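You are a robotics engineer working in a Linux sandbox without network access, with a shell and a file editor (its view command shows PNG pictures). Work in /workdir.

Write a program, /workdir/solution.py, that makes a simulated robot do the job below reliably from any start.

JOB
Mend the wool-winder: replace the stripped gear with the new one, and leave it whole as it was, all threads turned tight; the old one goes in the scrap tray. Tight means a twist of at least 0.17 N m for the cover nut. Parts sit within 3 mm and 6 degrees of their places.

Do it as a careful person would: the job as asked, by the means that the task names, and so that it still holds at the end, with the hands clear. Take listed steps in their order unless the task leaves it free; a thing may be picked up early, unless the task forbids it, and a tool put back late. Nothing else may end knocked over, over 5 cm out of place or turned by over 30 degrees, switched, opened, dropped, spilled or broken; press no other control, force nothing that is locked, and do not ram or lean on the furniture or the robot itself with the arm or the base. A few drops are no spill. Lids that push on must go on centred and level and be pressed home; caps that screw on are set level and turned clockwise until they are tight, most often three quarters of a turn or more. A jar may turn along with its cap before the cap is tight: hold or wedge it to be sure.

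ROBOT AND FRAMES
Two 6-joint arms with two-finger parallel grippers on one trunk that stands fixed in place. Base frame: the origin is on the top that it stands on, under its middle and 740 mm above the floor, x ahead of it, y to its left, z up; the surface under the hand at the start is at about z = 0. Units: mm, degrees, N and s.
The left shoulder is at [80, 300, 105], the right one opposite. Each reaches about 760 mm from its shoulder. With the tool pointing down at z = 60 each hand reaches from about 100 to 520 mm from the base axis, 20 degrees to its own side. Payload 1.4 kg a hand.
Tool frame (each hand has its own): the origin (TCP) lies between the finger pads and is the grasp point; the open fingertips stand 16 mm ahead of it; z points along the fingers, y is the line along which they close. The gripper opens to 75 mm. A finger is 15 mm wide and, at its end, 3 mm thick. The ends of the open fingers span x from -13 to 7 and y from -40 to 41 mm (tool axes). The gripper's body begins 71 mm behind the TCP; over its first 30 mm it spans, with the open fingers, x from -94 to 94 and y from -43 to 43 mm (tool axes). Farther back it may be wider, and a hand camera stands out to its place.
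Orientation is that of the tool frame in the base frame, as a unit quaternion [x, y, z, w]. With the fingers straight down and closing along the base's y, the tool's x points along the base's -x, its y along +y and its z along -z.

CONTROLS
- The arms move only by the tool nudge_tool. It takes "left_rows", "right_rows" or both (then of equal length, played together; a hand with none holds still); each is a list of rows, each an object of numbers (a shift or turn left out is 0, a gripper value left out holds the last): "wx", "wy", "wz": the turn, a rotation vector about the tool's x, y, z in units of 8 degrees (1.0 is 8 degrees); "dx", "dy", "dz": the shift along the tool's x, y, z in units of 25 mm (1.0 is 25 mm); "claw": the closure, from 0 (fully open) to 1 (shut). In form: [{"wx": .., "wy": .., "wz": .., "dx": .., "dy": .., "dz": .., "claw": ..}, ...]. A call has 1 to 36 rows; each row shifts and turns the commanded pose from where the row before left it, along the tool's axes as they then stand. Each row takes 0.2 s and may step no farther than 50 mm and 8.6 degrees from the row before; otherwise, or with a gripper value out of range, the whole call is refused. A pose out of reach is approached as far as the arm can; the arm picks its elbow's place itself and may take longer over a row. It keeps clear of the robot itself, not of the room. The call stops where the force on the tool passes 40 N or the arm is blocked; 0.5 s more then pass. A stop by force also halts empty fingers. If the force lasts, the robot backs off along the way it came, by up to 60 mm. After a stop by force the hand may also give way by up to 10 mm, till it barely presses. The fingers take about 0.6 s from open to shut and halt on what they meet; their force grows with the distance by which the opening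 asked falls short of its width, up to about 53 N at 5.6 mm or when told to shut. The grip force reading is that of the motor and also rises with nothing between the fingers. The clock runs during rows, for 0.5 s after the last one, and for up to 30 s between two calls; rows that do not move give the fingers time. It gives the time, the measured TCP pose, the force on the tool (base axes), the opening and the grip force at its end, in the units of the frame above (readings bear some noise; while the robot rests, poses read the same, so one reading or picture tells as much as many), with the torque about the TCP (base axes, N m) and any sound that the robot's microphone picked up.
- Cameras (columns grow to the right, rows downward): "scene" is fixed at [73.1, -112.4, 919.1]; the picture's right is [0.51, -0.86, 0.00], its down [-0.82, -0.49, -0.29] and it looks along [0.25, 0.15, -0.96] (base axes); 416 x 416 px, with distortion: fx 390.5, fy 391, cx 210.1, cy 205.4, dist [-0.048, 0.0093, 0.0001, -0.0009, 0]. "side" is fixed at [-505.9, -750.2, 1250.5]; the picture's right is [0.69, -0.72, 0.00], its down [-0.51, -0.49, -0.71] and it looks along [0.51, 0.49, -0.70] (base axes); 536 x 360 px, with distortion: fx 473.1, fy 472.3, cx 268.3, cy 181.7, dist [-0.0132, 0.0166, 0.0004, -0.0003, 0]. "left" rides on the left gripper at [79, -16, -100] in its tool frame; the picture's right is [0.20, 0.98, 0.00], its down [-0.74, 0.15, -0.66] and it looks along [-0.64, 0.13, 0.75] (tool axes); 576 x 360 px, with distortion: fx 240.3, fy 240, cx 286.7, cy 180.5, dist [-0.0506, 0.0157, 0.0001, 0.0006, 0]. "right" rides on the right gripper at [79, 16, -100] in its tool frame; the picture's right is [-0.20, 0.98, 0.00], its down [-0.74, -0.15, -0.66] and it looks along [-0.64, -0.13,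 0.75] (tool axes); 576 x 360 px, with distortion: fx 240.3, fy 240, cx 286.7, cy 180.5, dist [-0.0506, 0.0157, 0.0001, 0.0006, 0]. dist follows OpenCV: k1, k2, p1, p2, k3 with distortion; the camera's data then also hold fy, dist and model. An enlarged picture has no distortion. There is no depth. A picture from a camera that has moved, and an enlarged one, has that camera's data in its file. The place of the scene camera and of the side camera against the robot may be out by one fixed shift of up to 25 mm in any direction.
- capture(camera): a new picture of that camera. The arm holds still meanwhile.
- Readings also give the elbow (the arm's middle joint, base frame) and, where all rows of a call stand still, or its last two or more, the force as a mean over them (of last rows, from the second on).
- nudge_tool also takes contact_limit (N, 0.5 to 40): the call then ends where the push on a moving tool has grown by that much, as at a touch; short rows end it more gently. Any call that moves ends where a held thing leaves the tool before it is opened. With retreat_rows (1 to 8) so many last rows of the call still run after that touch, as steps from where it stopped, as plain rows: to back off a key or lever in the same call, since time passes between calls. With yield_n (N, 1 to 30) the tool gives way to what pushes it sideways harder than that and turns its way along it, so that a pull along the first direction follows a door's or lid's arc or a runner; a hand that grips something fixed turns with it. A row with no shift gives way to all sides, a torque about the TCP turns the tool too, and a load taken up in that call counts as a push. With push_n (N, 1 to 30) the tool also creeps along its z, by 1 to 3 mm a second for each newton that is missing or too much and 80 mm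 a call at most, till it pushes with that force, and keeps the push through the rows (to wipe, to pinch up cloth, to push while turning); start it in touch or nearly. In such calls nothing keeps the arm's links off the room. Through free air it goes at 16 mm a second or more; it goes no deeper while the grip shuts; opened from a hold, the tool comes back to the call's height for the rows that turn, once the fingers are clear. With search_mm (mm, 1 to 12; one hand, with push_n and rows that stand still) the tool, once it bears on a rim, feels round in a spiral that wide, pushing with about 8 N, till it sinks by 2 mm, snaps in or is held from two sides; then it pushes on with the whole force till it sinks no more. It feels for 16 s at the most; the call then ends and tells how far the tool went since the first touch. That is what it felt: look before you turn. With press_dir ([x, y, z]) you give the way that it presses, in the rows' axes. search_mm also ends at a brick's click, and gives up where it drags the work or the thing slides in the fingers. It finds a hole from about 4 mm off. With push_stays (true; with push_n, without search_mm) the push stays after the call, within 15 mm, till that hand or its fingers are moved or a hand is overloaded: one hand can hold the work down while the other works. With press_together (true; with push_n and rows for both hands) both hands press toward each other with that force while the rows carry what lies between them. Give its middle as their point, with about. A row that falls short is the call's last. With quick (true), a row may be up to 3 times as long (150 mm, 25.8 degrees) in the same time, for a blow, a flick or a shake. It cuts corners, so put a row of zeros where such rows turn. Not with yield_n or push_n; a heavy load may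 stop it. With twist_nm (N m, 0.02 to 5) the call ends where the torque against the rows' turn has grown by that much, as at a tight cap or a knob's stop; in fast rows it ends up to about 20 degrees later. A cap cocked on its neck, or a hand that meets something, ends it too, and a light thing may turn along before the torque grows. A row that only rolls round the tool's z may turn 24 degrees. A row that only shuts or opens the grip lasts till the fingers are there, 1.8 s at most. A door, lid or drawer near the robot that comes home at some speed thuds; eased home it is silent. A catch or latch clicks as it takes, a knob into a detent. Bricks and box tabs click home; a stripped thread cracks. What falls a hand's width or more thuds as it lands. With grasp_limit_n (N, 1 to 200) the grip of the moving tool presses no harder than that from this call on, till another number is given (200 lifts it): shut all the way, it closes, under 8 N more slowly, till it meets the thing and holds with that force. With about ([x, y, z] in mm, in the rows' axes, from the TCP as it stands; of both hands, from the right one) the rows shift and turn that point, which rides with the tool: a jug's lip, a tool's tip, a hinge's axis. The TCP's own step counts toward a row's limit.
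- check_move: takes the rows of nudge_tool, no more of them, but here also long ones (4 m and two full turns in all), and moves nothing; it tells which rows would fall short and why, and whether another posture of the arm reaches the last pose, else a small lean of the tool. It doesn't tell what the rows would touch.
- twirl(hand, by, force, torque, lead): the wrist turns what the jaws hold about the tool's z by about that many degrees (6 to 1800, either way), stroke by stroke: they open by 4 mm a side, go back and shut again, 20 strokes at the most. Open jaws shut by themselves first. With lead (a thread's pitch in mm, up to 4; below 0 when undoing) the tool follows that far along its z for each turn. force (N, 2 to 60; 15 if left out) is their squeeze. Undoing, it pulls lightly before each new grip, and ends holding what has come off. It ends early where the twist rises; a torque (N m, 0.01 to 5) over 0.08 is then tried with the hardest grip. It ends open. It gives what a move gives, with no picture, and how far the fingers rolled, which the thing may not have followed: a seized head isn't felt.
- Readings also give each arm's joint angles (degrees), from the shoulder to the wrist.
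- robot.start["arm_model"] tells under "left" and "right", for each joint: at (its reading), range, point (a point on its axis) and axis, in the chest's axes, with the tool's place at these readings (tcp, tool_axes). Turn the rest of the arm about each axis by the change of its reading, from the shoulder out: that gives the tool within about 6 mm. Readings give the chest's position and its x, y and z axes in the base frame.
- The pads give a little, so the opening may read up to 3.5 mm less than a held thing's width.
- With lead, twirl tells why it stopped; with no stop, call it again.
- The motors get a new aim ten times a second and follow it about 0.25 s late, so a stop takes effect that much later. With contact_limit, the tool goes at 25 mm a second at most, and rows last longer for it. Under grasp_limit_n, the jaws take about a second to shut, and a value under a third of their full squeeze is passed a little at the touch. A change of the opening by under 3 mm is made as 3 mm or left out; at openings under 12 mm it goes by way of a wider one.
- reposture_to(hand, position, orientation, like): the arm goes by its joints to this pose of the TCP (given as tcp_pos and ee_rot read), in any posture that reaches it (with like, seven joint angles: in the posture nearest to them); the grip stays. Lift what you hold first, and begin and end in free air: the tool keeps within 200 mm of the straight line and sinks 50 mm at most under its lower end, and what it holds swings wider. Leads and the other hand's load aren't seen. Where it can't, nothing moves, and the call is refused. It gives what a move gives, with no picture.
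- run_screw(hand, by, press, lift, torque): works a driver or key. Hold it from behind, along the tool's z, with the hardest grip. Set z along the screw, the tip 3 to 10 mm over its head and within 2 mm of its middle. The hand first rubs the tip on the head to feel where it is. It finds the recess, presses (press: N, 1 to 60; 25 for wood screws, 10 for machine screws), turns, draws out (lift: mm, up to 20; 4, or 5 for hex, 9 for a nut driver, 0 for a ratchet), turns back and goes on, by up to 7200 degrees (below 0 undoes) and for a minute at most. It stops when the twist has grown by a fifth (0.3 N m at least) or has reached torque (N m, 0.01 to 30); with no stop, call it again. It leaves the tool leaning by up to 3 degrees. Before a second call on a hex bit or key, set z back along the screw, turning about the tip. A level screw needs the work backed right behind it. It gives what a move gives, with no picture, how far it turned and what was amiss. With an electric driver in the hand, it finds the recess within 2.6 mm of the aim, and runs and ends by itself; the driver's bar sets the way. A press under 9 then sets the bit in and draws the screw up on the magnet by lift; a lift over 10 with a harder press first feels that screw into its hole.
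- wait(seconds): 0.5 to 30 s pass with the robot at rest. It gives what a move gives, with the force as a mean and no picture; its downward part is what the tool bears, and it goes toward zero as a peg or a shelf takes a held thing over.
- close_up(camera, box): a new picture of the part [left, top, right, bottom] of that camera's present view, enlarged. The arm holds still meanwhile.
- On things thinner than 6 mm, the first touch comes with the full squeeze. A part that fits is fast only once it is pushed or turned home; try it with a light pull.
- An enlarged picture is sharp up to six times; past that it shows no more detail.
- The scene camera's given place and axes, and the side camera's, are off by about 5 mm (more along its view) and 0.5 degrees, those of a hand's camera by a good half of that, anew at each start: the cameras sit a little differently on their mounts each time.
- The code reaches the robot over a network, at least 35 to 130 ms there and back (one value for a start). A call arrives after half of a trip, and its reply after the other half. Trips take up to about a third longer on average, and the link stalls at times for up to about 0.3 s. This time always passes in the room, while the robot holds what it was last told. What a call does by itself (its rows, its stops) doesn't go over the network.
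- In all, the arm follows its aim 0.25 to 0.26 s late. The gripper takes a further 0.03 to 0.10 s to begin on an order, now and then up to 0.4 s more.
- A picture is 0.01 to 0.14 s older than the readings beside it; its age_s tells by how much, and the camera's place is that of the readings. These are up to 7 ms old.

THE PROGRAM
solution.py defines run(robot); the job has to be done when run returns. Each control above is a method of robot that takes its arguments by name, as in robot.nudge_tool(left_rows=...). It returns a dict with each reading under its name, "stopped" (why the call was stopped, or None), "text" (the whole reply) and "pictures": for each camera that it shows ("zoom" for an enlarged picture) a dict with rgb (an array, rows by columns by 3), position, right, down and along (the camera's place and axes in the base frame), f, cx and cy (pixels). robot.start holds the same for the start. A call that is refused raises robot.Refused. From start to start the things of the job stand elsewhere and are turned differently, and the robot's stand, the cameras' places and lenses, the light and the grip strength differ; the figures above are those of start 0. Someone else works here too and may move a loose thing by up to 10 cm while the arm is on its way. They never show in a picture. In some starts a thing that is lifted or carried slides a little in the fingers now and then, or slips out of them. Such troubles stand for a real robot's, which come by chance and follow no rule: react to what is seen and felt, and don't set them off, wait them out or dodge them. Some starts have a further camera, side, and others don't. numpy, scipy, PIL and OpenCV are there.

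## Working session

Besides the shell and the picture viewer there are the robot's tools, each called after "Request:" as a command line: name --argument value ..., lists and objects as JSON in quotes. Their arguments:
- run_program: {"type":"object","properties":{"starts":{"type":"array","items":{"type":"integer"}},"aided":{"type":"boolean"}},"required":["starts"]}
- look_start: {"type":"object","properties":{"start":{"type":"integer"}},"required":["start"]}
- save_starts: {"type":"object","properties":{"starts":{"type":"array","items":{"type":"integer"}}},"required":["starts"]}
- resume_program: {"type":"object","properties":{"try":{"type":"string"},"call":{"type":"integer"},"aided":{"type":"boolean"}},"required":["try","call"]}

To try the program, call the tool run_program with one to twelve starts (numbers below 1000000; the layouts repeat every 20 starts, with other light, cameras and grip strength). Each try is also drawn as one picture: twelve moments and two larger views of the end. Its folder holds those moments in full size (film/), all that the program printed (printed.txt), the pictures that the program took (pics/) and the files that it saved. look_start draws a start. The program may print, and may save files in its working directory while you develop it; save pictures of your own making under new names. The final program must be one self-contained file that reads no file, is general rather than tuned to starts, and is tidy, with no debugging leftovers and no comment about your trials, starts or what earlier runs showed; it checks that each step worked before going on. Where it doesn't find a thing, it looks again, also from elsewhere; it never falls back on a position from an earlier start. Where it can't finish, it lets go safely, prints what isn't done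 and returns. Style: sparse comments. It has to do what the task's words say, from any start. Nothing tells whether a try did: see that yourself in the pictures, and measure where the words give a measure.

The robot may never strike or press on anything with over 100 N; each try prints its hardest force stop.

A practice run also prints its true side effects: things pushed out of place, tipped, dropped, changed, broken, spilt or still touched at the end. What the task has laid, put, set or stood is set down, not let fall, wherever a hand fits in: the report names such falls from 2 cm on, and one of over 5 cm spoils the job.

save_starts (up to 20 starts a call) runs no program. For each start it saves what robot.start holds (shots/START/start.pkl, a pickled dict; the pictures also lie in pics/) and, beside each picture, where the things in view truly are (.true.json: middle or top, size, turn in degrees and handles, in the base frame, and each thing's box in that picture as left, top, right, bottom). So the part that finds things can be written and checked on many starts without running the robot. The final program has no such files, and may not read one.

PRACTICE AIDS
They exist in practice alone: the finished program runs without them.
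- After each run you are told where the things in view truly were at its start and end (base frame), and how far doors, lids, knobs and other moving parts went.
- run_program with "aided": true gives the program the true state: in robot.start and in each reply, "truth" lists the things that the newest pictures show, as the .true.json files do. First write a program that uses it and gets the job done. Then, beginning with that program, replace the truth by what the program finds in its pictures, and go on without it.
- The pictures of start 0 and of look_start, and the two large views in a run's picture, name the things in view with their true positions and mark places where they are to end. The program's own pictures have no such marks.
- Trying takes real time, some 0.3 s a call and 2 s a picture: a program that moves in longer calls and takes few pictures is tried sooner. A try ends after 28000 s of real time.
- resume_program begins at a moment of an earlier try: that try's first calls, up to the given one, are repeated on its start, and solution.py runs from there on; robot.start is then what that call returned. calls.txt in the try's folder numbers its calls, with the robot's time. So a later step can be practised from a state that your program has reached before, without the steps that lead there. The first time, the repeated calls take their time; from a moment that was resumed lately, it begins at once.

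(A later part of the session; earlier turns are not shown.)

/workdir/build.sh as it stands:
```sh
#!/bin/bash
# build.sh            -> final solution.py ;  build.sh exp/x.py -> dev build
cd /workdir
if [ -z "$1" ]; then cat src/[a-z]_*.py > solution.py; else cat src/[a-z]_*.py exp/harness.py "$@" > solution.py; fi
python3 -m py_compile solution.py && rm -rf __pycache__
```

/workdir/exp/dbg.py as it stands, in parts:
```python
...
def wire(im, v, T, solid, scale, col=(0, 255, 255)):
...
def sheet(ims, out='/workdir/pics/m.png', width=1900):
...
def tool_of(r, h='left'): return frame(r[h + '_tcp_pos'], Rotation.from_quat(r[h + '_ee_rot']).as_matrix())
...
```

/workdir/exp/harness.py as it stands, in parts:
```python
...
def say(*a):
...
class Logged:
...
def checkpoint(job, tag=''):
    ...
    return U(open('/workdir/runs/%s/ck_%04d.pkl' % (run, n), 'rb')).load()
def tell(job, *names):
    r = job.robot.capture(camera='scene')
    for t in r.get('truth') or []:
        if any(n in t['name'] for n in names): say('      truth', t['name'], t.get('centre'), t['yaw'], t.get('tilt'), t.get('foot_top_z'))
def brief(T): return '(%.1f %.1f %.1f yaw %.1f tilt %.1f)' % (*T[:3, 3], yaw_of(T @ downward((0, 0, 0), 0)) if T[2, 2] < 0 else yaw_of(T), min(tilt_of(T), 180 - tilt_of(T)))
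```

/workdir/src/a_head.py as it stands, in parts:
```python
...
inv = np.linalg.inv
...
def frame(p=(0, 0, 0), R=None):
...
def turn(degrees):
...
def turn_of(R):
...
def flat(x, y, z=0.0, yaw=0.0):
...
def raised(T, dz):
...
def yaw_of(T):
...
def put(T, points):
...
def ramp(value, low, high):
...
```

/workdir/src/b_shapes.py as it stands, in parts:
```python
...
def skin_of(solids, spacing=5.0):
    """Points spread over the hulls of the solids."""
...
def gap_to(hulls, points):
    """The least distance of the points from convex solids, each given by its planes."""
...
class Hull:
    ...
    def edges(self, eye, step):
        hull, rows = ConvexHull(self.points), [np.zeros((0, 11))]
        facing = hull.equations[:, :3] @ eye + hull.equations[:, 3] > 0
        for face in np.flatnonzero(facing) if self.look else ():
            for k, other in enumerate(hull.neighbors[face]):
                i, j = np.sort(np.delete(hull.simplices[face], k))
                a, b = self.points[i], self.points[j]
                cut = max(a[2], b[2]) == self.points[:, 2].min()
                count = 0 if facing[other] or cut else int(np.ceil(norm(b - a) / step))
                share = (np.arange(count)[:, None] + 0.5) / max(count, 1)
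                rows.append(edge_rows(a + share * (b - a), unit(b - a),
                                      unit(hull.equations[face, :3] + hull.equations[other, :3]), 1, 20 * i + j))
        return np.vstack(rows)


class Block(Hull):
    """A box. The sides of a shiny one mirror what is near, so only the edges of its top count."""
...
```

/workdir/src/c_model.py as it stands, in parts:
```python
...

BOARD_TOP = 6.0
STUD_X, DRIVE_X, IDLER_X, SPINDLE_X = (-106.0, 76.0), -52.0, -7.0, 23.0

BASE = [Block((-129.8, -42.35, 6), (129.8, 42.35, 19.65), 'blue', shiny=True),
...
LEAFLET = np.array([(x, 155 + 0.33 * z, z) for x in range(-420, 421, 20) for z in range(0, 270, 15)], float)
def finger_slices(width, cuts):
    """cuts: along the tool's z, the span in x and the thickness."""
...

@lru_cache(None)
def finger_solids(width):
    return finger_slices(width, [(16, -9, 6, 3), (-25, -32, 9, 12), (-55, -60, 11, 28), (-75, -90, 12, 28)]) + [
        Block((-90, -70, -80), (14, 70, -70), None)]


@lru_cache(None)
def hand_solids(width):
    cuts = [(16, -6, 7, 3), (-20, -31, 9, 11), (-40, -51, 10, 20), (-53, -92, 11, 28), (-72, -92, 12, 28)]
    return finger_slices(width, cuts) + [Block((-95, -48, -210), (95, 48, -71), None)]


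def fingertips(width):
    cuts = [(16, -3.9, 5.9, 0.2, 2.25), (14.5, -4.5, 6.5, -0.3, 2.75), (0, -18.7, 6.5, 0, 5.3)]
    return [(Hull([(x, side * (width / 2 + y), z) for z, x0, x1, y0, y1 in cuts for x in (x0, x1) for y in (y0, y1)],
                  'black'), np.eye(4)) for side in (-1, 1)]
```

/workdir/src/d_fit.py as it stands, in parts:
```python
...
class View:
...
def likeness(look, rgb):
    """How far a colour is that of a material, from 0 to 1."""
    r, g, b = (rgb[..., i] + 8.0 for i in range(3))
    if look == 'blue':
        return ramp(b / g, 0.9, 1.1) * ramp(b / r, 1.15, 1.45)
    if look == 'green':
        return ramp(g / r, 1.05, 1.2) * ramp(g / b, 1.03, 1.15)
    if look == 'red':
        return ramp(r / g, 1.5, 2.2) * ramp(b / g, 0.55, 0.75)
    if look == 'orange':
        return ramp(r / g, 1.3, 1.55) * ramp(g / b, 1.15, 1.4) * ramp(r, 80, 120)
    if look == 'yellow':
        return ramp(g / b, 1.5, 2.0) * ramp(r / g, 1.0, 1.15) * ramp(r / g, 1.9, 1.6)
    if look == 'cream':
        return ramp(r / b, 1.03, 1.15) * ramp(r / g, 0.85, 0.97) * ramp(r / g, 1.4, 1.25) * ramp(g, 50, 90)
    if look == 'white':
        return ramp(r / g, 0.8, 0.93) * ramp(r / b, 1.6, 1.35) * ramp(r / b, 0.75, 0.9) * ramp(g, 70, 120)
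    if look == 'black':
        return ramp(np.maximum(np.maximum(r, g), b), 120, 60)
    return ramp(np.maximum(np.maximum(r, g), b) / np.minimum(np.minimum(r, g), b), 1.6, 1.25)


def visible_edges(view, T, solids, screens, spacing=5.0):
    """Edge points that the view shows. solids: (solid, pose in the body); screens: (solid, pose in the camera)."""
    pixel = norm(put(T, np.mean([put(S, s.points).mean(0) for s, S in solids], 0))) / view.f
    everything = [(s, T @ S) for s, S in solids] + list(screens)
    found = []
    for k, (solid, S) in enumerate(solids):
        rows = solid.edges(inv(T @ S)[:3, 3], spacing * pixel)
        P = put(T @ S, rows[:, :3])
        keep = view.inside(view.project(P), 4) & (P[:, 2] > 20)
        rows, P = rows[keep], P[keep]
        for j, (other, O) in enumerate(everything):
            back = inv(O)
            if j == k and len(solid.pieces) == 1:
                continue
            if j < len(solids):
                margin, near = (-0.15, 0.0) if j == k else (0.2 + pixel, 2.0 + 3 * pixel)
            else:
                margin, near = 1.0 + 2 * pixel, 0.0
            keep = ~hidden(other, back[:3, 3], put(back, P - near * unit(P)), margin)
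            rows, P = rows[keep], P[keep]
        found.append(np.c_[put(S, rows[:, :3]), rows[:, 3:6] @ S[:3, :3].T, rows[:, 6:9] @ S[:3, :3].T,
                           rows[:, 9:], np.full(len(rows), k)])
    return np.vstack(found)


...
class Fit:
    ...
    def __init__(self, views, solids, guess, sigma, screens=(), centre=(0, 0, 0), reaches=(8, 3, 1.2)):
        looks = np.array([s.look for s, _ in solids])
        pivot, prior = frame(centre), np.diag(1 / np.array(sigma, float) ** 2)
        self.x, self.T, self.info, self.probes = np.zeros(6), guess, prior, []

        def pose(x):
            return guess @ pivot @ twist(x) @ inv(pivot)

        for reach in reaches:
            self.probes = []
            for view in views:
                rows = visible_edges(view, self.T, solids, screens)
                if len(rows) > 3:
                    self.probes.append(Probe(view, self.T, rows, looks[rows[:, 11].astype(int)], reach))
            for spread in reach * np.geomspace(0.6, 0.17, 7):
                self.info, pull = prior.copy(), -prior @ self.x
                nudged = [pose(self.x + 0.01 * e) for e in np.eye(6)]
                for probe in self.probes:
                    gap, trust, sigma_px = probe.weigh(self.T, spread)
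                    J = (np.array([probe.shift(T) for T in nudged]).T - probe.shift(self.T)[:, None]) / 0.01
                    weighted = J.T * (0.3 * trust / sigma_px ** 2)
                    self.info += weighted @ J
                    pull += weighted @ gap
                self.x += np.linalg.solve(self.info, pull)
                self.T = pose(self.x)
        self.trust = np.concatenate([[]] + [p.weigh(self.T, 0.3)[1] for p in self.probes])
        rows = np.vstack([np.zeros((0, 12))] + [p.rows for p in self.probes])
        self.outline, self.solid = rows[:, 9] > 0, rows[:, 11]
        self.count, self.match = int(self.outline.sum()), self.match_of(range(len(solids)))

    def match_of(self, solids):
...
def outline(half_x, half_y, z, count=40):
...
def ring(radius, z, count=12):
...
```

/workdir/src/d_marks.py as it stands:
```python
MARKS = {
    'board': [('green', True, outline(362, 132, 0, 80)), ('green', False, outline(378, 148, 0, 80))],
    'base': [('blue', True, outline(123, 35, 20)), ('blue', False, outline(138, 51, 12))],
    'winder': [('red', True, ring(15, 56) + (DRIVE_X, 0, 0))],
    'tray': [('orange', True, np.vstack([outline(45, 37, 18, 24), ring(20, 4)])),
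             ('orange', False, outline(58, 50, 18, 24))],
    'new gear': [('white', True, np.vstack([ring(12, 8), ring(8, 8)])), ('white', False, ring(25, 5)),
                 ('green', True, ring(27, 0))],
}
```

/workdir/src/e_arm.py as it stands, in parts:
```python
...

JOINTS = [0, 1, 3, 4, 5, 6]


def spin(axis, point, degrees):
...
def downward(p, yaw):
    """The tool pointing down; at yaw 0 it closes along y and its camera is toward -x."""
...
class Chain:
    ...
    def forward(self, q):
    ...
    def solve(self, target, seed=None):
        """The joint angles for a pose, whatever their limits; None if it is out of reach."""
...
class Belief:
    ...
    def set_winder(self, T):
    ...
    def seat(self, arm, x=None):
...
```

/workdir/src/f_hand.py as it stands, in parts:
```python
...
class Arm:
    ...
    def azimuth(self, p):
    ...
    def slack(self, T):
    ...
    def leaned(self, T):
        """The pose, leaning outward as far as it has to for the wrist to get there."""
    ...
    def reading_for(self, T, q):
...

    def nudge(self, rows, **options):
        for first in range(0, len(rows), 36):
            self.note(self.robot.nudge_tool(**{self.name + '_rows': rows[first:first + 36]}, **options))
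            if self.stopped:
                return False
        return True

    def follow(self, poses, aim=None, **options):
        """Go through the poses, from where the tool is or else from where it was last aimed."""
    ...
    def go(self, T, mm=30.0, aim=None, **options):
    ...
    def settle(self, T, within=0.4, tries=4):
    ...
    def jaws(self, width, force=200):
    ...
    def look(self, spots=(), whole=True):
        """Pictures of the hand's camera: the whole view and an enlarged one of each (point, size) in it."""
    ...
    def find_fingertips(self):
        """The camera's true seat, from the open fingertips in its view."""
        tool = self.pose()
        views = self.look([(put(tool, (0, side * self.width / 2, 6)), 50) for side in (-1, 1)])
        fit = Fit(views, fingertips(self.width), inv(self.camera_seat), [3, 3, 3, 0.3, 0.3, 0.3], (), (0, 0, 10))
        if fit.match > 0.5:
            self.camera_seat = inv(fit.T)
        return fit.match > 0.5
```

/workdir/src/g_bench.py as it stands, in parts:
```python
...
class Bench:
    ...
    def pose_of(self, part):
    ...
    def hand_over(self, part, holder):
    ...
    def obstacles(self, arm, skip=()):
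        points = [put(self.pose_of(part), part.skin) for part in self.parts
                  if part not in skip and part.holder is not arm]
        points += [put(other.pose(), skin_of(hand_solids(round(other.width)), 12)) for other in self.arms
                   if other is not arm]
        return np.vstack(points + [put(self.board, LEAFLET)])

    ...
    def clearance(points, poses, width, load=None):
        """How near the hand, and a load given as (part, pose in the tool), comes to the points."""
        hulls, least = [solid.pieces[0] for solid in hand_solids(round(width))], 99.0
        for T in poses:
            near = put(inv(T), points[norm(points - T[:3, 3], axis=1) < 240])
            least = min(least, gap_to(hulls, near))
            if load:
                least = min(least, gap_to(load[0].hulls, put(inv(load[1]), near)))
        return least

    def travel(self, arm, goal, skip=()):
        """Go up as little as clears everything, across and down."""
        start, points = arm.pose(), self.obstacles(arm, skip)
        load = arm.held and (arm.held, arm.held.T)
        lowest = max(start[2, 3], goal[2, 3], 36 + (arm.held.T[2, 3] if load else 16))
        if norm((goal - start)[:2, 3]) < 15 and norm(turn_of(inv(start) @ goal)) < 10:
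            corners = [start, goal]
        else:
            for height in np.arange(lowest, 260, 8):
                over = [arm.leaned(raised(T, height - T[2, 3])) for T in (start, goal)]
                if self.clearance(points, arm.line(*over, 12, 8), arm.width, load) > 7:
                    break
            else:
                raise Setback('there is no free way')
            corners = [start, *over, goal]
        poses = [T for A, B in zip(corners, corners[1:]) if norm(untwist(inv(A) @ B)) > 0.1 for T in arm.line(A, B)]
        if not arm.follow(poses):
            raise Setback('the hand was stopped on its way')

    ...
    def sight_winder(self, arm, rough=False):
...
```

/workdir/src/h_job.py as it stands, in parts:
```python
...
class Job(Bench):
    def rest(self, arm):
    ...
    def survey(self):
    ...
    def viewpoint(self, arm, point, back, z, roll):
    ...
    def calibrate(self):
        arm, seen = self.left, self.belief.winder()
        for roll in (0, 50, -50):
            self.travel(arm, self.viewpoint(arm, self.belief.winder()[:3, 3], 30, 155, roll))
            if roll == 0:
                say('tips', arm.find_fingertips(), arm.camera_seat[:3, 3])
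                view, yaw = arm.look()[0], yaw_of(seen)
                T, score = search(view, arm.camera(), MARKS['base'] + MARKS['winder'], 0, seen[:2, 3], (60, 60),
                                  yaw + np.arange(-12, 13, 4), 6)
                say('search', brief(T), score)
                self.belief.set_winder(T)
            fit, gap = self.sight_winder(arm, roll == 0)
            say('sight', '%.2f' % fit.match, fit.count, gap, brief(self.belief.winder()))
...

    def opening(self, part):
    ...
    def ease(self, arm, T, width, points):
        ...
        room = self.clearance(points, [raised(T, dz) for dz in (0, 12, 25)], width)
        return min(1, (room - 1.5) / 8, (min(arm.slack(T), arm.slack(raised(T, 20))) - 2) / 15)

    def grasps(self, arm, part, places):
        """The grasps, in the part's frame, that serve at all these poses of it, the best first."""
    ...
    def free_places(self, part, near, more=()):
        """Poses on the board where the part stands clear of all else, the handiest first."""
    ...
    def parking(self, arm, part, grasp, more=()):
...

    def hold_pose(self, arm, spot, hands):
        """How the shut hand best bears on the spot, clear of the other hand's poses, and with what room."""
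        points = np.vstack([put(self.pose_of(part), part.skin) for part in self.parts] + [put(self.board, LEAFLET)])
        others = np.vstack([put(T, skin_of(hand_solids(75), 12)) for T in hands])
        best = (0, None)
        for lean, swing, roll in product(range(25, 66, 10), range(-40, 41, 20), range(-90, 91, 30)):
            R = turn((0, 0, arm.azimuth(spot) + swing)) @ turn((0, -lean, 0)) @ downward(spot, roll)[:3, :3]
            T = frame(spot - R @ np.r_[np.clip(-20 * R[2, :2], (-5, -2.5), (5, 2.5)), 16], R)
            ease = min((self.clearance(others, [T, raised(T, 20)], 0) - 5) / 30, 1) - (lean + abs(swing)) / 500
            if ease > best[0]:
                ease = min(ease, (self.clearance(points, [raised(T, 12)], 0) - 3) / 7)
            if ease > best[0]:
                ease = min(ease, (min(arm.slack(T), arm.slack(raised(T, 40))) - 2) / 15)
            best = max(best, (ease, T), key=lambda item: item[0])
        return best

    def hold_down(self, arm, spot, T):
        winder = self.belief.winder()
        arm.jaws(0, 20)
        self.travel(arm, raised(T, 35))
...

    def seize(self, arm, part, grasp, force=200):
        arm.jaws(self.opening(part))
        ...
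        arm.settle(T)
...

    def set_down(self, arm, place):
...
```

View /workdir/pics/m.png

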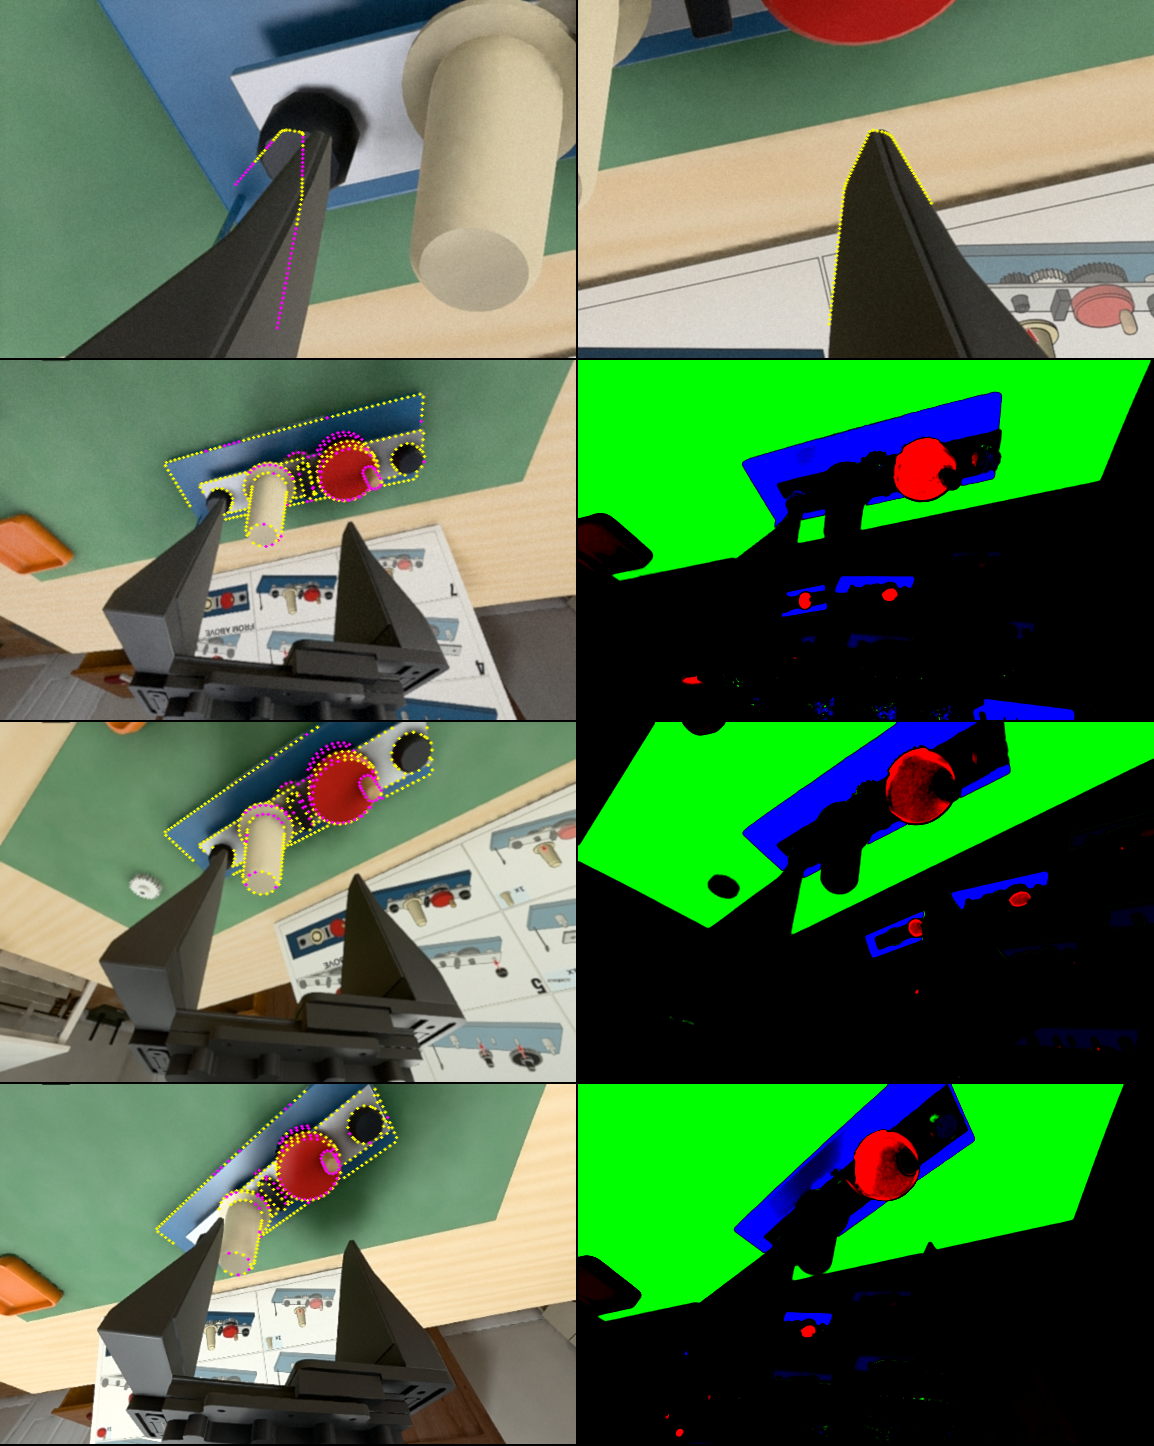

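```bash
cd /workdir && python3 - <<'E'
s=open('src/d_fit.py').read()
s=s.replace("return ramp(r / g, 1.5, 2.2) * ramp(b / g, 0.55, 0.75)","return ramp(r / g, 1.5, 2.2) * ramp((r + 2 * b) / g, 3.1, 3.6)")
s=s.replace('''    found = []
    for k, (solid, S) in enumerate(solids):
        rows''','''    found = [np.zeros((0, 12))]
    for k, (solid, S) in enumerate(solids):
        if solid.look is None:
            continue
        rows''')
s=s.replace("looks = np.array([s.look for s, _ in solids])","looks = np.array([str(s.look) for s, _ in solids])")
open('src/d_fit.py','w').write(s)
s=open('src/b_shapes.py').read()
s=s.replace("for face in np.flatnonzero(facing) if self.look else ():","for face in np.flatnonzero(facing):")
open('src/b_shapes.py','w').write(s)
s=open('src/d_marks.py').read()
s=s.replace("""    'base': [('blue', True, outline(123, 35, 20)), ('blue', False, outline(138, 51, 12))],
    'winder': [('red', True, ring(15, 56) + (DRIVE_X, 0, 0))],""","""    'base': [('blue', True, outline(122, 34, 20)), ('green', False, outline(126, 39, 16)),
             ('blue', False, outline(138, 51, 12))],
    'winder': [('red', True, ring(20, 56) + (DRIVE_X, 0, 0))],""")
open('src/d_marks.py','w').write(s)
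s=open('src/f_hand.py').read()
s=s.replace('''        if fit.match > 0.5:
            self.camera_seat = inv(fit.T)
        return fit.match > 0.5
''','''        say('tips', '%.2f %.2f' % (fit.match_of([0]), fit.match_of([1])), inv(fit.T)[:3, 3])
        found = min(fit.match_of([0]), fit.match_of([1])) > 0.7
        if found:
            self.camera_seat = inv(fit.T)
        return found
''')
s=s.replace('''    def nudge(self''','''    def bearing(self, T, force, at=(0, 0, 0)):
        """Where to aim the soft joints so that the tool, held at T, bears with this force at a point of its own."""
        q = self.chain.solve(T, self.q)
        reached, axes, points = self.chain.forward(q)
        torques = np.cross(axes, put(T, at) - points) @ force / 1000
        return self.chain.forward(q + np.degrees(torques / STIFFNESS))[0] @ inv(reached) @ T

    def nudge(self''')
open('src/f_hand.py','w').write(s)
s=open('src/e_arm.py').read()
s=s.replace("JOINTS = [0, 1, 3, 4, 5, 6]\n","JOINTS = [0, 1, 3, 4, 5, 6]\nSTIFFNESS = np.array([400, 400, 400, 60, 40, 40])\n")
open('src/e_arm.py','w').write(s)
s=open('src/h_job.py').read()
a=s.index("    def hold_pose"); b=s.index("    def seize")
s=s[:a]+'''    def hold_pose(self, arm, part, hands):
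        """How the shut hand best holds the winder down against a pull at the part, clear of the other hand."""
        points = np.vstack([put(self.pose_of(p), p.skin) for p in self.parts] + [put(self.board, LEAFLET)])
        others = np.vstack([put(T, hand_skin(75)) for T in hands])
        spots = [(STUD_X[1], 0, 62.4), (112, -8, 19.7)] + [(x, y, 19.7) for x in (0, 45, 85) for y in (-31, 31)]
        if self.cone.holder != 'winder':
            spots.append((SPINDLE_X, 0, 56))
        options = []
        for spot, lean, swing, roll in product(spots, range(10, 51, 10), range(-80, 81, 20), range(-100, 101, 25)):
            pull = min((WEIGHT * half + HOLD * (half + side * spot[axis])) / (half + side * part.seat[axis, 3])
                       for axis, half in enumerate((130, 42)) for side in (-1, 1))
            options.append((min(pull, 26) / 10 - lean / 100 - abs(swing) / 800, spot, lean, swing, roll))
        best = (0, None, None)
        for merit, spot, lean, swing, roll in sorted(options, reverse=True):
            if merit <= best[0]:
                break
            p = put(self.belief.winder(), spot)
            R = turn((0, 0, arm.azimuth(p) + swing)) @ turn((0, -lean, 0)) @ downward(p, roll - swing)[:3, :3]
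            tip = np.r_[np.clip(-30 * R[2, :2], (-4, -2.5), (5, 2.5)), 16]
            T = frame(p - R @ tip, R)
            tests = (lambda: (self.clearance(others, [T, raised(T, 20)], 0) - 2) / 12,
                     lambda: (self.clearance(points, [raised(T, 12), raised(T, 30)], 0) - 3) / 5,
                     lambda: (min(arm.slack(T), arm.slack(raised(T, 40))) - 2) / 8)
            ease = 1
            for test in tests:
                ease = min(ease, test()) if ease * merit > best[0] else 0
            if ease * merit > best[0]:
                best = (ease * merit, T, tip)
                self.info = (spot, lean, swing, roll, round(ease, 2))
        return best

    def hold_down(self, arm, T, tip):
        winder = self.belief.winder()
        arm.jaws(0, 20)
        for height in (70, 30):
            self.travel(arm, arm.leaned(raised(self.belief.winder() @ inv(winder) @ T, height)))
            fit, gap = self.sight_winder(arm, True)
            say('hold sight', '%.2f' % fit.match, fit.count, gap, brief(self.belief.winder()))
        T = self.belief.winder() @ inv(winder) @ T
        arm.go(raised(T, 6))
        arm.settle(raised(T, 6), 0.8)
        arm.go(raised(T, -6), 1.5, contact_limit=4)
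        say('hold touch', (arm.pose() - T)[:3, 3], arm.force)
        aim = T = arm.pose()
        for force in (8, 16, 24):
            last, aim = aim, arm.bearing(T, np.array([0, 0, -force]), tip)
            arm.go(aim, 3, last)
            say('hold push', (arm.pose() - T)[:3, 3], turn_of(arm.pose() @ inv(T)), arm.force, arm.torque)
            record(arm, aim)
        return T, aim

'''+s[b:]
s=s.replace('''        arm, seen = self.left, self.belief.winder()
        for roll in (0, 50, -50):
            self.travel(arm, self.viewpoint(arm, self.belief.winder()[:3, 3], 30, 155, roll))
            if roll == 0:
                say('tips', arm.find_fingertips(), arm.camera_seat[:3, 3])
''','''        arm, seen = self.left, self.belief.winder()
        for x, roll in ((-40, 0), (-90, 45), (40, -45)):
            self.travel(arm, self.viewpoint(arm, put(self.belief.winder(), (x, 0, 0)), 40, 155, roll))
            if roll == 0:
''')
s=s.replace("(min(arm.slack(T), arm.slack(raised(T, 20))) - 2) / 15)","(min(arm.slack(T), arm.slack(raised(T, 20))) - 2) / 6)")
open('src/h_job.py','w').write(s)
s=open('src/c_model.py').read()
s=s.replace('''def fingertips''','''@lru_cache(None)
def hand_skin(width):
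    return skin_of(hand_solids(width), 12)


def fingertips''')
s=s.replace("BOARD_TOP = 6.0\n","BOARD_TOP = 6.0\nWEIGHT, HOLD = 18.0, 28.0\n")
open('src/c_model.py','w').write(s)
s=open('src/g_bench.py').read()
s=s.replace("skin_of(hand_solids(round(other.width)), 12)","hand_skin(round(other.width))")
open('src/g_bench.py','w').write(s)
E
cat >> exp/harness.py <<'E'
def record(arm, aim):
    with open('stiff.pkl', 'ab') as f: pickle.dump((arm.name, arm.reading_for(aim, arm.q)[1], arm.q, arm.force, arm.torque), f)
E
cat >> exp/dbg.py <<'E'
import json
def truths(s):
    def things(f):
        j = json.load(open(f)); return j if isinstance(j, list) else j['things']
    return {t['name']: t for f in sorted(glob.glob(f'/workdir/shots/{s}/pics/*.true.json')) for t in things(f) if 'centre' in t and t['centre'][2] > 0}
def true_job(s, robot=None):
    st = pickle.load(open(f'/workdir/shots/{s}/start.pkl', 'rb')); T = truths(s)
    job = Job(robot or types.SimpleNamespace(start=st)); P = lambda n, z: flat(*T[n]['centre'][:2], z, T[n]['yaw'])
    job.belief.set_winder(P('winder base', 0)); job.board = P('project board', 6); job.tray.T = P('scrap tray', 6); job.new.T = P('new gear', 6)
    return job
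E
cat > /tmp/h.py <<'E'
exec(open('/workdir/exp/dbg.py').read())
for s in range(20):
    job=true_job(s); job.right.read=downward((210,-490,150),-50); out=[]
    for part in(job.cone,job.wheel):
        P=job.pose_of(part); t=time.time(); G=job.grasps(job.left,part,[P]); o=[]
        for g in G[:14]:
            job.info=None; r=job.hold_pose(job.right,part,[raised(P@g,dz) for dz in(0,26)]); o.append((round(float(r[0]),2),job.info,round(yaw_of(g@downward((0,0,0),0)))))
        out.append((len(G),o[0][0],o[0][2],max(o,key=lambda x:x[0]),round(time.time()-t))); part.holder=None; part.T=flat(0,0,-500)
    print(s,*out,flush=True)
E
timeout 550 python3 /tmp/h.py | sed 's/np.float64//g'
```

```text
Traceback (most recent call last):
  File "/tmp/h.py", line 5, in <module>
    P=job.pose_of(part); t=time.time(); G=job.grasps(job.left,part,[P]); o=[]
                                          ~~~~~~~~~~^^^^^^^^^^^^^^^^^^^
  File "/workdir/src/h_job.py", line 51, in grasps
    found += [(ease - roll / 1000, grasp)] * (ease > 0)
             ~~~~~~~~~~~~~~~~~~~~~~~~~~~~~~^~~~~~~~~~~~
TypeError: can't multiply sequence by non-int of type 'numpy.bool'
```

```bash
cd /workdir && python3 - <<'E'
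s=open('src/h_job.py').read()
s=s.replace("            found += [(ease - roll / 1000, grasp)] * (ease > 0)\n","            if ease > 0:\n                found.append((ease - roll / 1000, grasp))\n")
open('src/h_job.py','w').write(s)
E
sed -i 's/for s in range(20):/for s in (0,1,6,7,11,12,13,19):/; s/G\[:14\]/G[:18:2]/' /tmp/h.py; timeout 550 python3 /tmp/h.py | sed 's/np.float64//g'
```

```text
0 (25, 2.18, 40, (2.2, ((112, -8, 19.7), 40, 0, -75, 1), 50), 79) (14, 1.76, 20, (1.77, ((76.0, 0, 62.4), 30, 40, -25, 1), 0), 111)
1 (25, 2.3, 100, (2.3, ((112, -8, 19.7), 30, 0, 75, 1), 100), 89) (16, 1.82, 160, (2.0, ((23.0, 0, 56), 50, 40, 100, (0.98)), 130), 115)
```

```bash
cd /workdir && cat exp/e4.py; ls runs/006_start0/pics; cat > /tmp/h.py <<'E'
exec(open('/workdir/exp/dbg.py').read())
L=pickle.load(open('runs/006_start0/log.pkl','rb')); ims=[]
for l in L[1:]:
    r=l['rep']
    if 'left_tcp_pos' in r: last=r
    for c,p in r.get('pictures',{}).items():
        v=View(p); im=cv2.resize(v.rgb,None,fx=1.5,fy=1.5); 
        for s in hand_solids(round(last['left_grip_width'])): wire(im,v,inv(v.T)@tool_of(last),s,1.5)
        ims.append(im)
sheet(ims,width=1800)
E
python3 /tmp/h.py
```

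```text
def run(robot):
    b = Bot(robot); h = 'right'
    b.go(h, [300, -200, 170], down(0))
    b.go(h, [330, -130, 260], down(0, 90))
    b.go(h, [330, -130, 260], down(0, 90))
    b.zoom('scene', [270, -130, 260], 220)
    R = down(0, 90) @ Rot.from_euler('z', 90, degrees=True).as_matrix()
    b.go(h, [330, -130, 260], R)
    b.go(h, [330, -130, 260], R)
    b.zoom('scene', [270, -130, 260], 220)
    b.grip(h, 25)
    b.zoom('scene', [310, -130, 260], 120)
    b.go(h, [330, -130, 260], down(0, 90))
    b.go(h, [330, -130, 260], down(0, 90))
    b.zoom('scene', [310, -130, 260], 120)
    b.save()
000_left.json
000_left.png
000_right.json
000_right.png
000_scene.json
000_scene.png
000_side.json
000_side.png
005_zoom.json
005_zoom.png
009_zoom.json
009_zoom.png
011_zoom.json
011_zoom.png
015_zoom.json
015_zoom.png
```

View /workdir/pics/m.png

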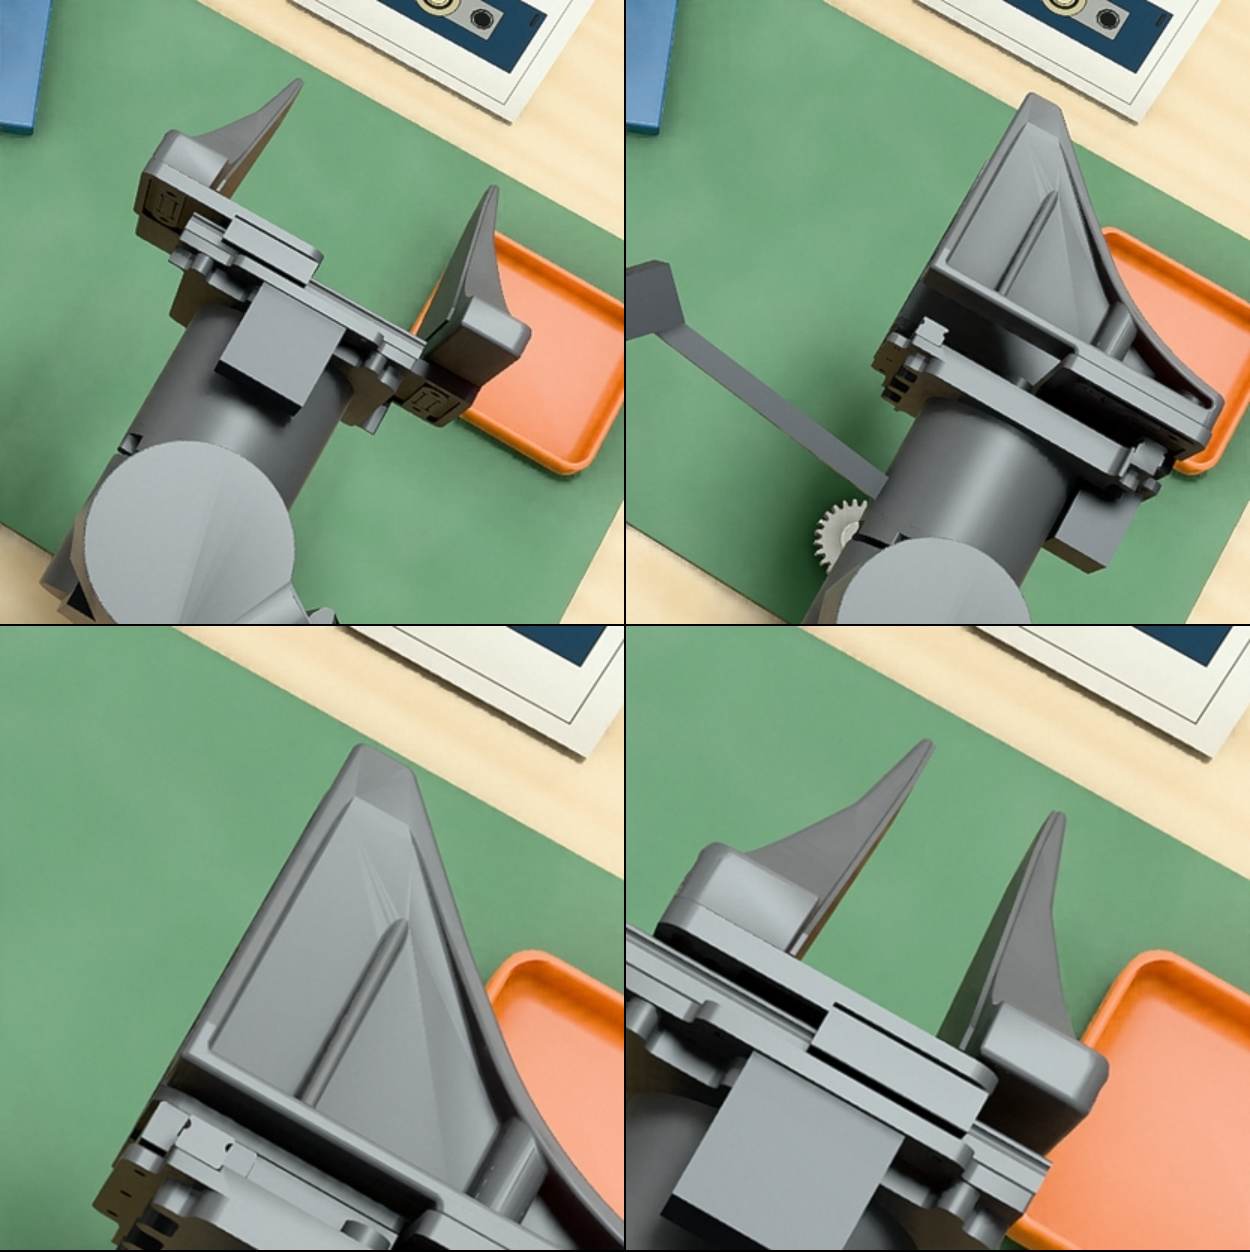

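```bash
cd /workdir && python3 - <<'E'
s=open('src/c_model.py').read()
s=s.replace("    return finger_slices(width, cuts) + [Block((-95, -48, -210), (95, 48, -71), None)]",
"""    return finger_slices(width, cuts) + [Block((-95, -48, -95), (12, 48, -71), None),
                                         Block((-100, -38, -215), (-8, 38, -95), None),
                                         Block((-8, -34, -135), (100, 34, -82), None)]""")
open('src/c_model.py','w').write(s)
s=open('src/g_bench.py').read()
a=s.index("        hulls, least = [solid"); b=s.index("    def travel")
s=s[:a]+'''        hulls, least = [solid.pieces[0] for solid in hand_solids(round(width))], 20.0
        for T in poses:
            local = (points - T[:3, 3]) @ T[:3, :3]
            near = local[local[:, 2] < 36]
            near = near[(np.abs(near[:, :2]) < (120, 90)).all(1)]
            least = min(least, gap_to(hulls, near))
            if load:
                near = put(inv(load[1]), local)
                least = min(least, gap_to(load[0].hulls, near[near[:, 2] > -20]))
        return least

'''+s[b:]
open('src/g_bench.py','w').write(s)
s=open('src/h_job.py').read()
s=s.replace("options.append((min(pull, 26) / 10 - lean / 100 - abs(swing) / 800, spot, lean, swing, roll))","options.append((min(pull, 26) / 10 - lean / 60 - abs(swing) / 800, spot, lean, swing, roll))")
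open('src/h_job.py','w').write(s)
E
cat > /tmp/h.py <<'E'
exec(open('/workdir/exp/dbg.py').read())
for s in range(20):
    job=true_job(s); job.right.read=downward((210,-490,150),-50); out=[]
    for part in(job.cone,job.wheel):
        P=job.pose_of(part); t=time.time(); G=job.grasps(job.left,part,[P]); o=[]
        G=sorted(G[:max(1,len(G)*3//4)],key=lambda g:put(g,hand_skin(job.opening(part)))[:,0].max())
        for g in G[:1]:
            job.info=None; r=job.hold_pose(job.right,part,[raised(P@g,dz) for dz in(0,26)]); o.append((round(float(r[0]),2),job.info,round(yaw_of(g@downward((0,0,0),0)))))
        out.append((len(G),max(o,key=lambda x:x[0]),round(time.time()-t))); part.holder=None; part.T=flat(0,0,-500)
    print(s,*out,flush=True)
E
OMP_NUM_THREADS=1 timeout 550 python3 /tmp/h.py | sed 's/np.float64//g'
```

```text
0 (18, (1.93, ((112, -8, 19.7), 40, 0, 100, 1), 90), 13) (10, (1.57, ((76.0, 0, 62.4), 30, 40, -25, 1), 0), 19)
1 (18, (2.1, ((112, -8, 19.7), 30, 0, 75, 1), 90), 6) (12, (1.9, ((23.0, 0, 56), 40, 20, -75, (1.0)), 140), 4)
2 (18, (2.1, ((112, -8, 19.7), 30, 0, 100, 1), 90), 9) (12, (1.62, ((76.0, 0, 62.4), 30, 0, -75, 1), 0), 17)
3 (18, (2.1, ((112, -8, 19.7), 30, 0, 100, 1), 90), 6) (10, (1.59, ((76.0, 0, 62.4), 30, 20, -50, 1), 0), 15)
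4 (18, (2.08, ((112, -8, 19.7), 30, 20, -50, 1), 90), 7) (9, (1.57, ((76.0, 0, 62.4), 30, 40, -25, 1), 0), 12)
5 (18, (2.1, ((112, -8, 19.7), 30, 0, -75, 1), 90), 6) (9, (1.59, ((76.0, 0, 62.4), 30, 20, -50, 1), 0), 13)
6 (18, (2.02, ((112, -8, 19.7), 30, 60, -50, 1), 90), 8) (7, (1.54, ((76.0, 0, 62.4), 30, 60, -25, 1), 0), 12)
7 (18, (2.1, ((112, -8, 19.7), 30, 0, 100, 1), 90), 7) (9, (1.59, ((76.0, 0, 62.4), 30, 20, -50, 1), 0), 12)
8 (18, (2.0, ((112, -8, 19.7), 30, 0, -75, (0.95)), 90), 10) (9, (1.59, ((76.0, 0, 62.4), 30, 20, -50, 1), 0), 15)
9 (18, (2.1, ((112, -8, 19.7), 30, 0, 100, 1), 90), 8) (12, (1.62, ((76.0, 0, 62.4), 30, 0, -75, 1), 0), 16)
10 (18, (2.08, ((112, -8, 19.7), 30, 20, -50, 1), 90), 10) (9, (1.57, ((76.0, 0, 62.4), 30, 40, -25, 1), 0), 15)
11 (18, (2.1, ((112, -8, 19.7), 30, 0, 75, 1), 90), 6) (12, (1.62, ((76.0, 0, 62.4), 30, 0, 100, 1), 180), 6)
12 (18, (2.1, ((112, -8, 19.7), 30, 0, 100, 1), 90), 7) (12, (1.59, ((76.0, 0, 62.4), 30, 20, -50, 1), 0), 9)
13 (19, (2.1, ((112, -8, 19.7), 30, 0, 100, 1), 90), 6) (12, (1.62, ((76.0, 0, 62.4), 30, 0, 100, 1), 0), 10)
14 (18, (2.1, ((112, -8, 19.7), 30, 0, 75, 1), 90), 6) (12, (1.62, ((76.0, 0, 62.4), 30, 0, 100, 1), 180), 7)
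15 (19, (2.1, ((112, -8, 19.7), 30, 0, 100, 1), 90), 6) (10, (1.59, ((76.0, 0, 62.4), 30, 20, -50, 1), 0), 11)
16 (18, (2.0, ((112, -8, 19.7), 30, 20, -50, (0.96)), 90), 10) (9, (1.57, ((76.0, 0, 62.4), 30, 40, -25, 1), 0), 16)
17 (18, (2.1, ((112, -8, 19.7), 30, 0, 100, 1), 90), 7) (12, (1.62, ((76.0, 0, 62.4), 30, 0, 100, 1), 0), 11)
18 (18, (2.1, ((112, -8, 19.7), 30, 0, 100, 1), 90), 11) (12, (1.62, ((76.0, 0, 62.4), 30, 0, 100, 1), 180), 10)
19 (12, (2.1, ((112, -8, 19.7), 30, 0, -75, 1), 110), 6) (10, (1.59, ((76.0, 0, 62.4), 30, 20, -50, 1), 0), 13)
```

```bash
cd /workdir && python3 - <<'E'
s=open('src/h_job.py').read()
a=s.index("    def hold_pose"); b=s.index("    def hold_down")
s=s[:a]+'''    def hold_pose(self, arm, spot, hands):
        """The most upright pose in which the shut hand bears on a spot clear of the other hand, and its tip."""
        points = np.vstack([put(self.pose_of(p), p.skin) for p in self.parts] + [put(self.board, LEAFLET)])
        others, best = np.vstack([put(T, hand_skin(width)) for T, width in hands]), (0, None, None)
        for lean, swing, roll in product(range(20, 61, 10), range(-60, 61, 20), range(-100, 101, 25)):
            R = turn((0, 0, arm.azimuth(spot) + swing)) @ turn((0, -lean, 0)) @ downward(spot, roll - swing)[:3, :3]
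            tip = np.r_[np.clip(-30 * R[2, :2], (-4, -2.5), (5, 2.5)), 16]
            T, merit = frame(spot - R @ tip, R), 1.2 - lean / 100 - abs(swing) / 1000
            if merit > best[0]:
                merit *= min(1, (self.clearance(others, [T, raised(T, 20)], 0) - 2) / 12)
            if merit > best[0]:
                merit *= min(1, (self.clearance(points, [raised(T, 12), raised(T, 30)], 0) - 3) / 5)
            if merit > best[0]:
                merit *= min(1, (min(arm.slack(T), arm.slack(raised(T, 30))) - 2) / 8)
            if merit > best[0]:
                best = (merit, T, tip)
        return best

'''+s[b:]
s+='''    def roll_range(self, arm, nut, T):
        """The widest span of yaws through which the open hand can roll at a nut."""
        points, best, run = self.obstacles(arm, [nut]), [], []
        for yaw in arm.azimuth(T[:3, 3]) + np.arange(-120, 121, 4):
            pose = downward(T[:3, 3], yaw)
            free = self.clearance(points, [pose], nut.width + 10) > 4 and arm.slack(pose) > 6
            run = run + [yaw] if free else []
            best = max(best, run, key=len)
        return best[0], best[-1]

    def stroke(self, p, start, end, rise=0.0):
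        count = int(abs(end - start) / 8.2) + 1
        return [downward(p + (0, 0, rise * share), start + (end - start) * share)
                for share in np.arange(1, count + 1) / count]


'''
s=s.replace("\n\n\n    def roll_range","\n\n    def roll_range")
open('src/h_job.py','w').write(s)
s=open('src/c_model.py').read()
s=s.replace("WEIGHT, HOLD = 18.0, 28.0\n","")
open('src/c_model.py','w').write(s)
s=open('exp/harness.py').read()
s=s.replace("def tell(job, *names):\n    r = job.robot.capture(camera='scene')","def tell(job, *names, cam='left'):\n    r = job.robot.capture(camera=cam)")
open('exp/harness.py','w').write(s)
E
cat > exp/e6.py <<'E'
def park(job, arm):
    part = arm.held
    more = [(job.cover, job.free_places(job.cover, job.belief.winder()[:2, 3])[0])] if job.cover.holder == 'winder' else []
    place = job.parking(arm, part, inv(part.T), more); say('park', brief(place), [brief(m[1]) for m in more])
    job.set_down(arm, place); tell(job, part.name.split()[-1]); say('  believed', brief(part.T))

def pull(job, part, spot):
    arm, other = job.left, job.right
    spot = put(job.belief.winder(), spot); P = job.pose_of(part); t = time.time()
    G = job.grasps(arm, part, [P]); grasp = min(G[:max(1, len(G) * 3 // 4)], key=lambda g: put(g, hand_skin(job.opening(part)))[:, 0].max())
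    ease, H, tip = job.hold_pose(other, spot, [(raised(P @ grasp, dz), job.opening(part)) for dz in (0, 26)])
    say('hold', ease, brief(H), brief(P @ grasp), time.time() - t)
    arm.jaws(job.opening(part)); job.travel(arm, arm.leaned(raised(P @ grasp, 26)))
    H, aim = job.hold_down(other, H, tip)
    T = job.seize(arm, part, grasp, 40); T = arm.pose()
    job.hand_over(part, arm); last = T
    for k in range(1, 9):
        A = arm.bearing(T, np.array([0, 0, 4. * k])); arm.go(A, 1, aim=last); last = A
        say('  pull', 4 * k, (arm.pose() - T)[:3, 3], turn_of(arm.pose() @ inv(T)), arm.force, job.robot.last['right_force'], arm.width)
        if arm.heard or arm.pose()[2, 3] - T[2, 3] > 6: break
        record(arm, A)
    arm.go(raised(T, 22))
    tell(job, 'base', part.name.split()[-1])
    other.go(raised(H, 25), aim=aim); say('released', brief(other.pose()), brief(raised(H, 25)))
    job.travel(other, other.leaned(frame((H[:3, 3] + (210, -490, 150)) / 2 * (1, 1, 0) + (0, 0, 130), H[:3, :3])))
    park(job, arm)

def unscrew(job, nut):
    arm = job.left; P = job.pose_of(nut); low, high = job.roll_range(arm, nut, raised(P, nut.grip)); say('range', low, high)
    T = job.seize(arm, nut, inv(P) @ downward(put(P, (0, 0, nut.grip)), low)); p = T[:3, 3].copy(); total = 0
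    for k in range(60):
        t = time.time()
        arm.follow(job.stroke(p, low, high, (high - low) / 360), downward(p, low)); total += high - low; p[2] += (high - low) / 360; T = downward(p, high)
        say('stroke', k, 'turns %.2f' % (total / 360), (arm.pose() - T)[:3, 3], turn_of(arm.pose() @ inv(T)), arm.force, arm.torque, arm.width, '%.0f s' % (time.time() - t))
        if total > 2.5 * 360:
            A = arm.bearing(T, np.array([0, 0, 7.])); arm.go(A, 2, T); say('   try', (A - T)[:3, 3], (arm.pose() - T)[:3, 3], arm.force)
            tell(job, 'nut')
            if arm.force[2] > -3 and arm.pose()[2, 3] - T[2, 3] > 0.6 * (A - T)[2, 3]: break
            arm.go(T, 2, A)
        arm.jaws(nut.width + 10)
        arm.follow(job.stroke(p, high, low)); arm.settle(downward(p, low)); arm.jaws(0)
    job.hand_over(nut, arm); nut.T = inv(downward((0, 0, nut.grip), 0))
    arm.go(raised(T, 25), 3, contact_limit=5); tell(job, 'nut', 'base'); checkpoint(job, 'nut in hand')
    arm.look([(put(job.belief.winder(), (nut.seat[0, 3], 0, 50)), 50)])
    park(job, arm)

def run(robot):
    job = Job(Logged(robot))
    for arm in job.arms: job.rest(arm); arm.find_fingertips()
    job.survey(); job.calibrate(); tell(job, 'base')
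    checkpoint(job, 'calibrated')
    pull(job, job.cone, (112, -8, 19.7)); checkpoint(job, 'cone off')
    pull(job, job.wheel, (76, 0, 62.4)); job.rest(job.right); checkpoint(job, 'wheel off')
    for nut in job.nuts: unscrew(job, nut); checkpoint(job, 'nut off')
E
./build.sh exp/e6.py && echo ok
```

```text
ok
```

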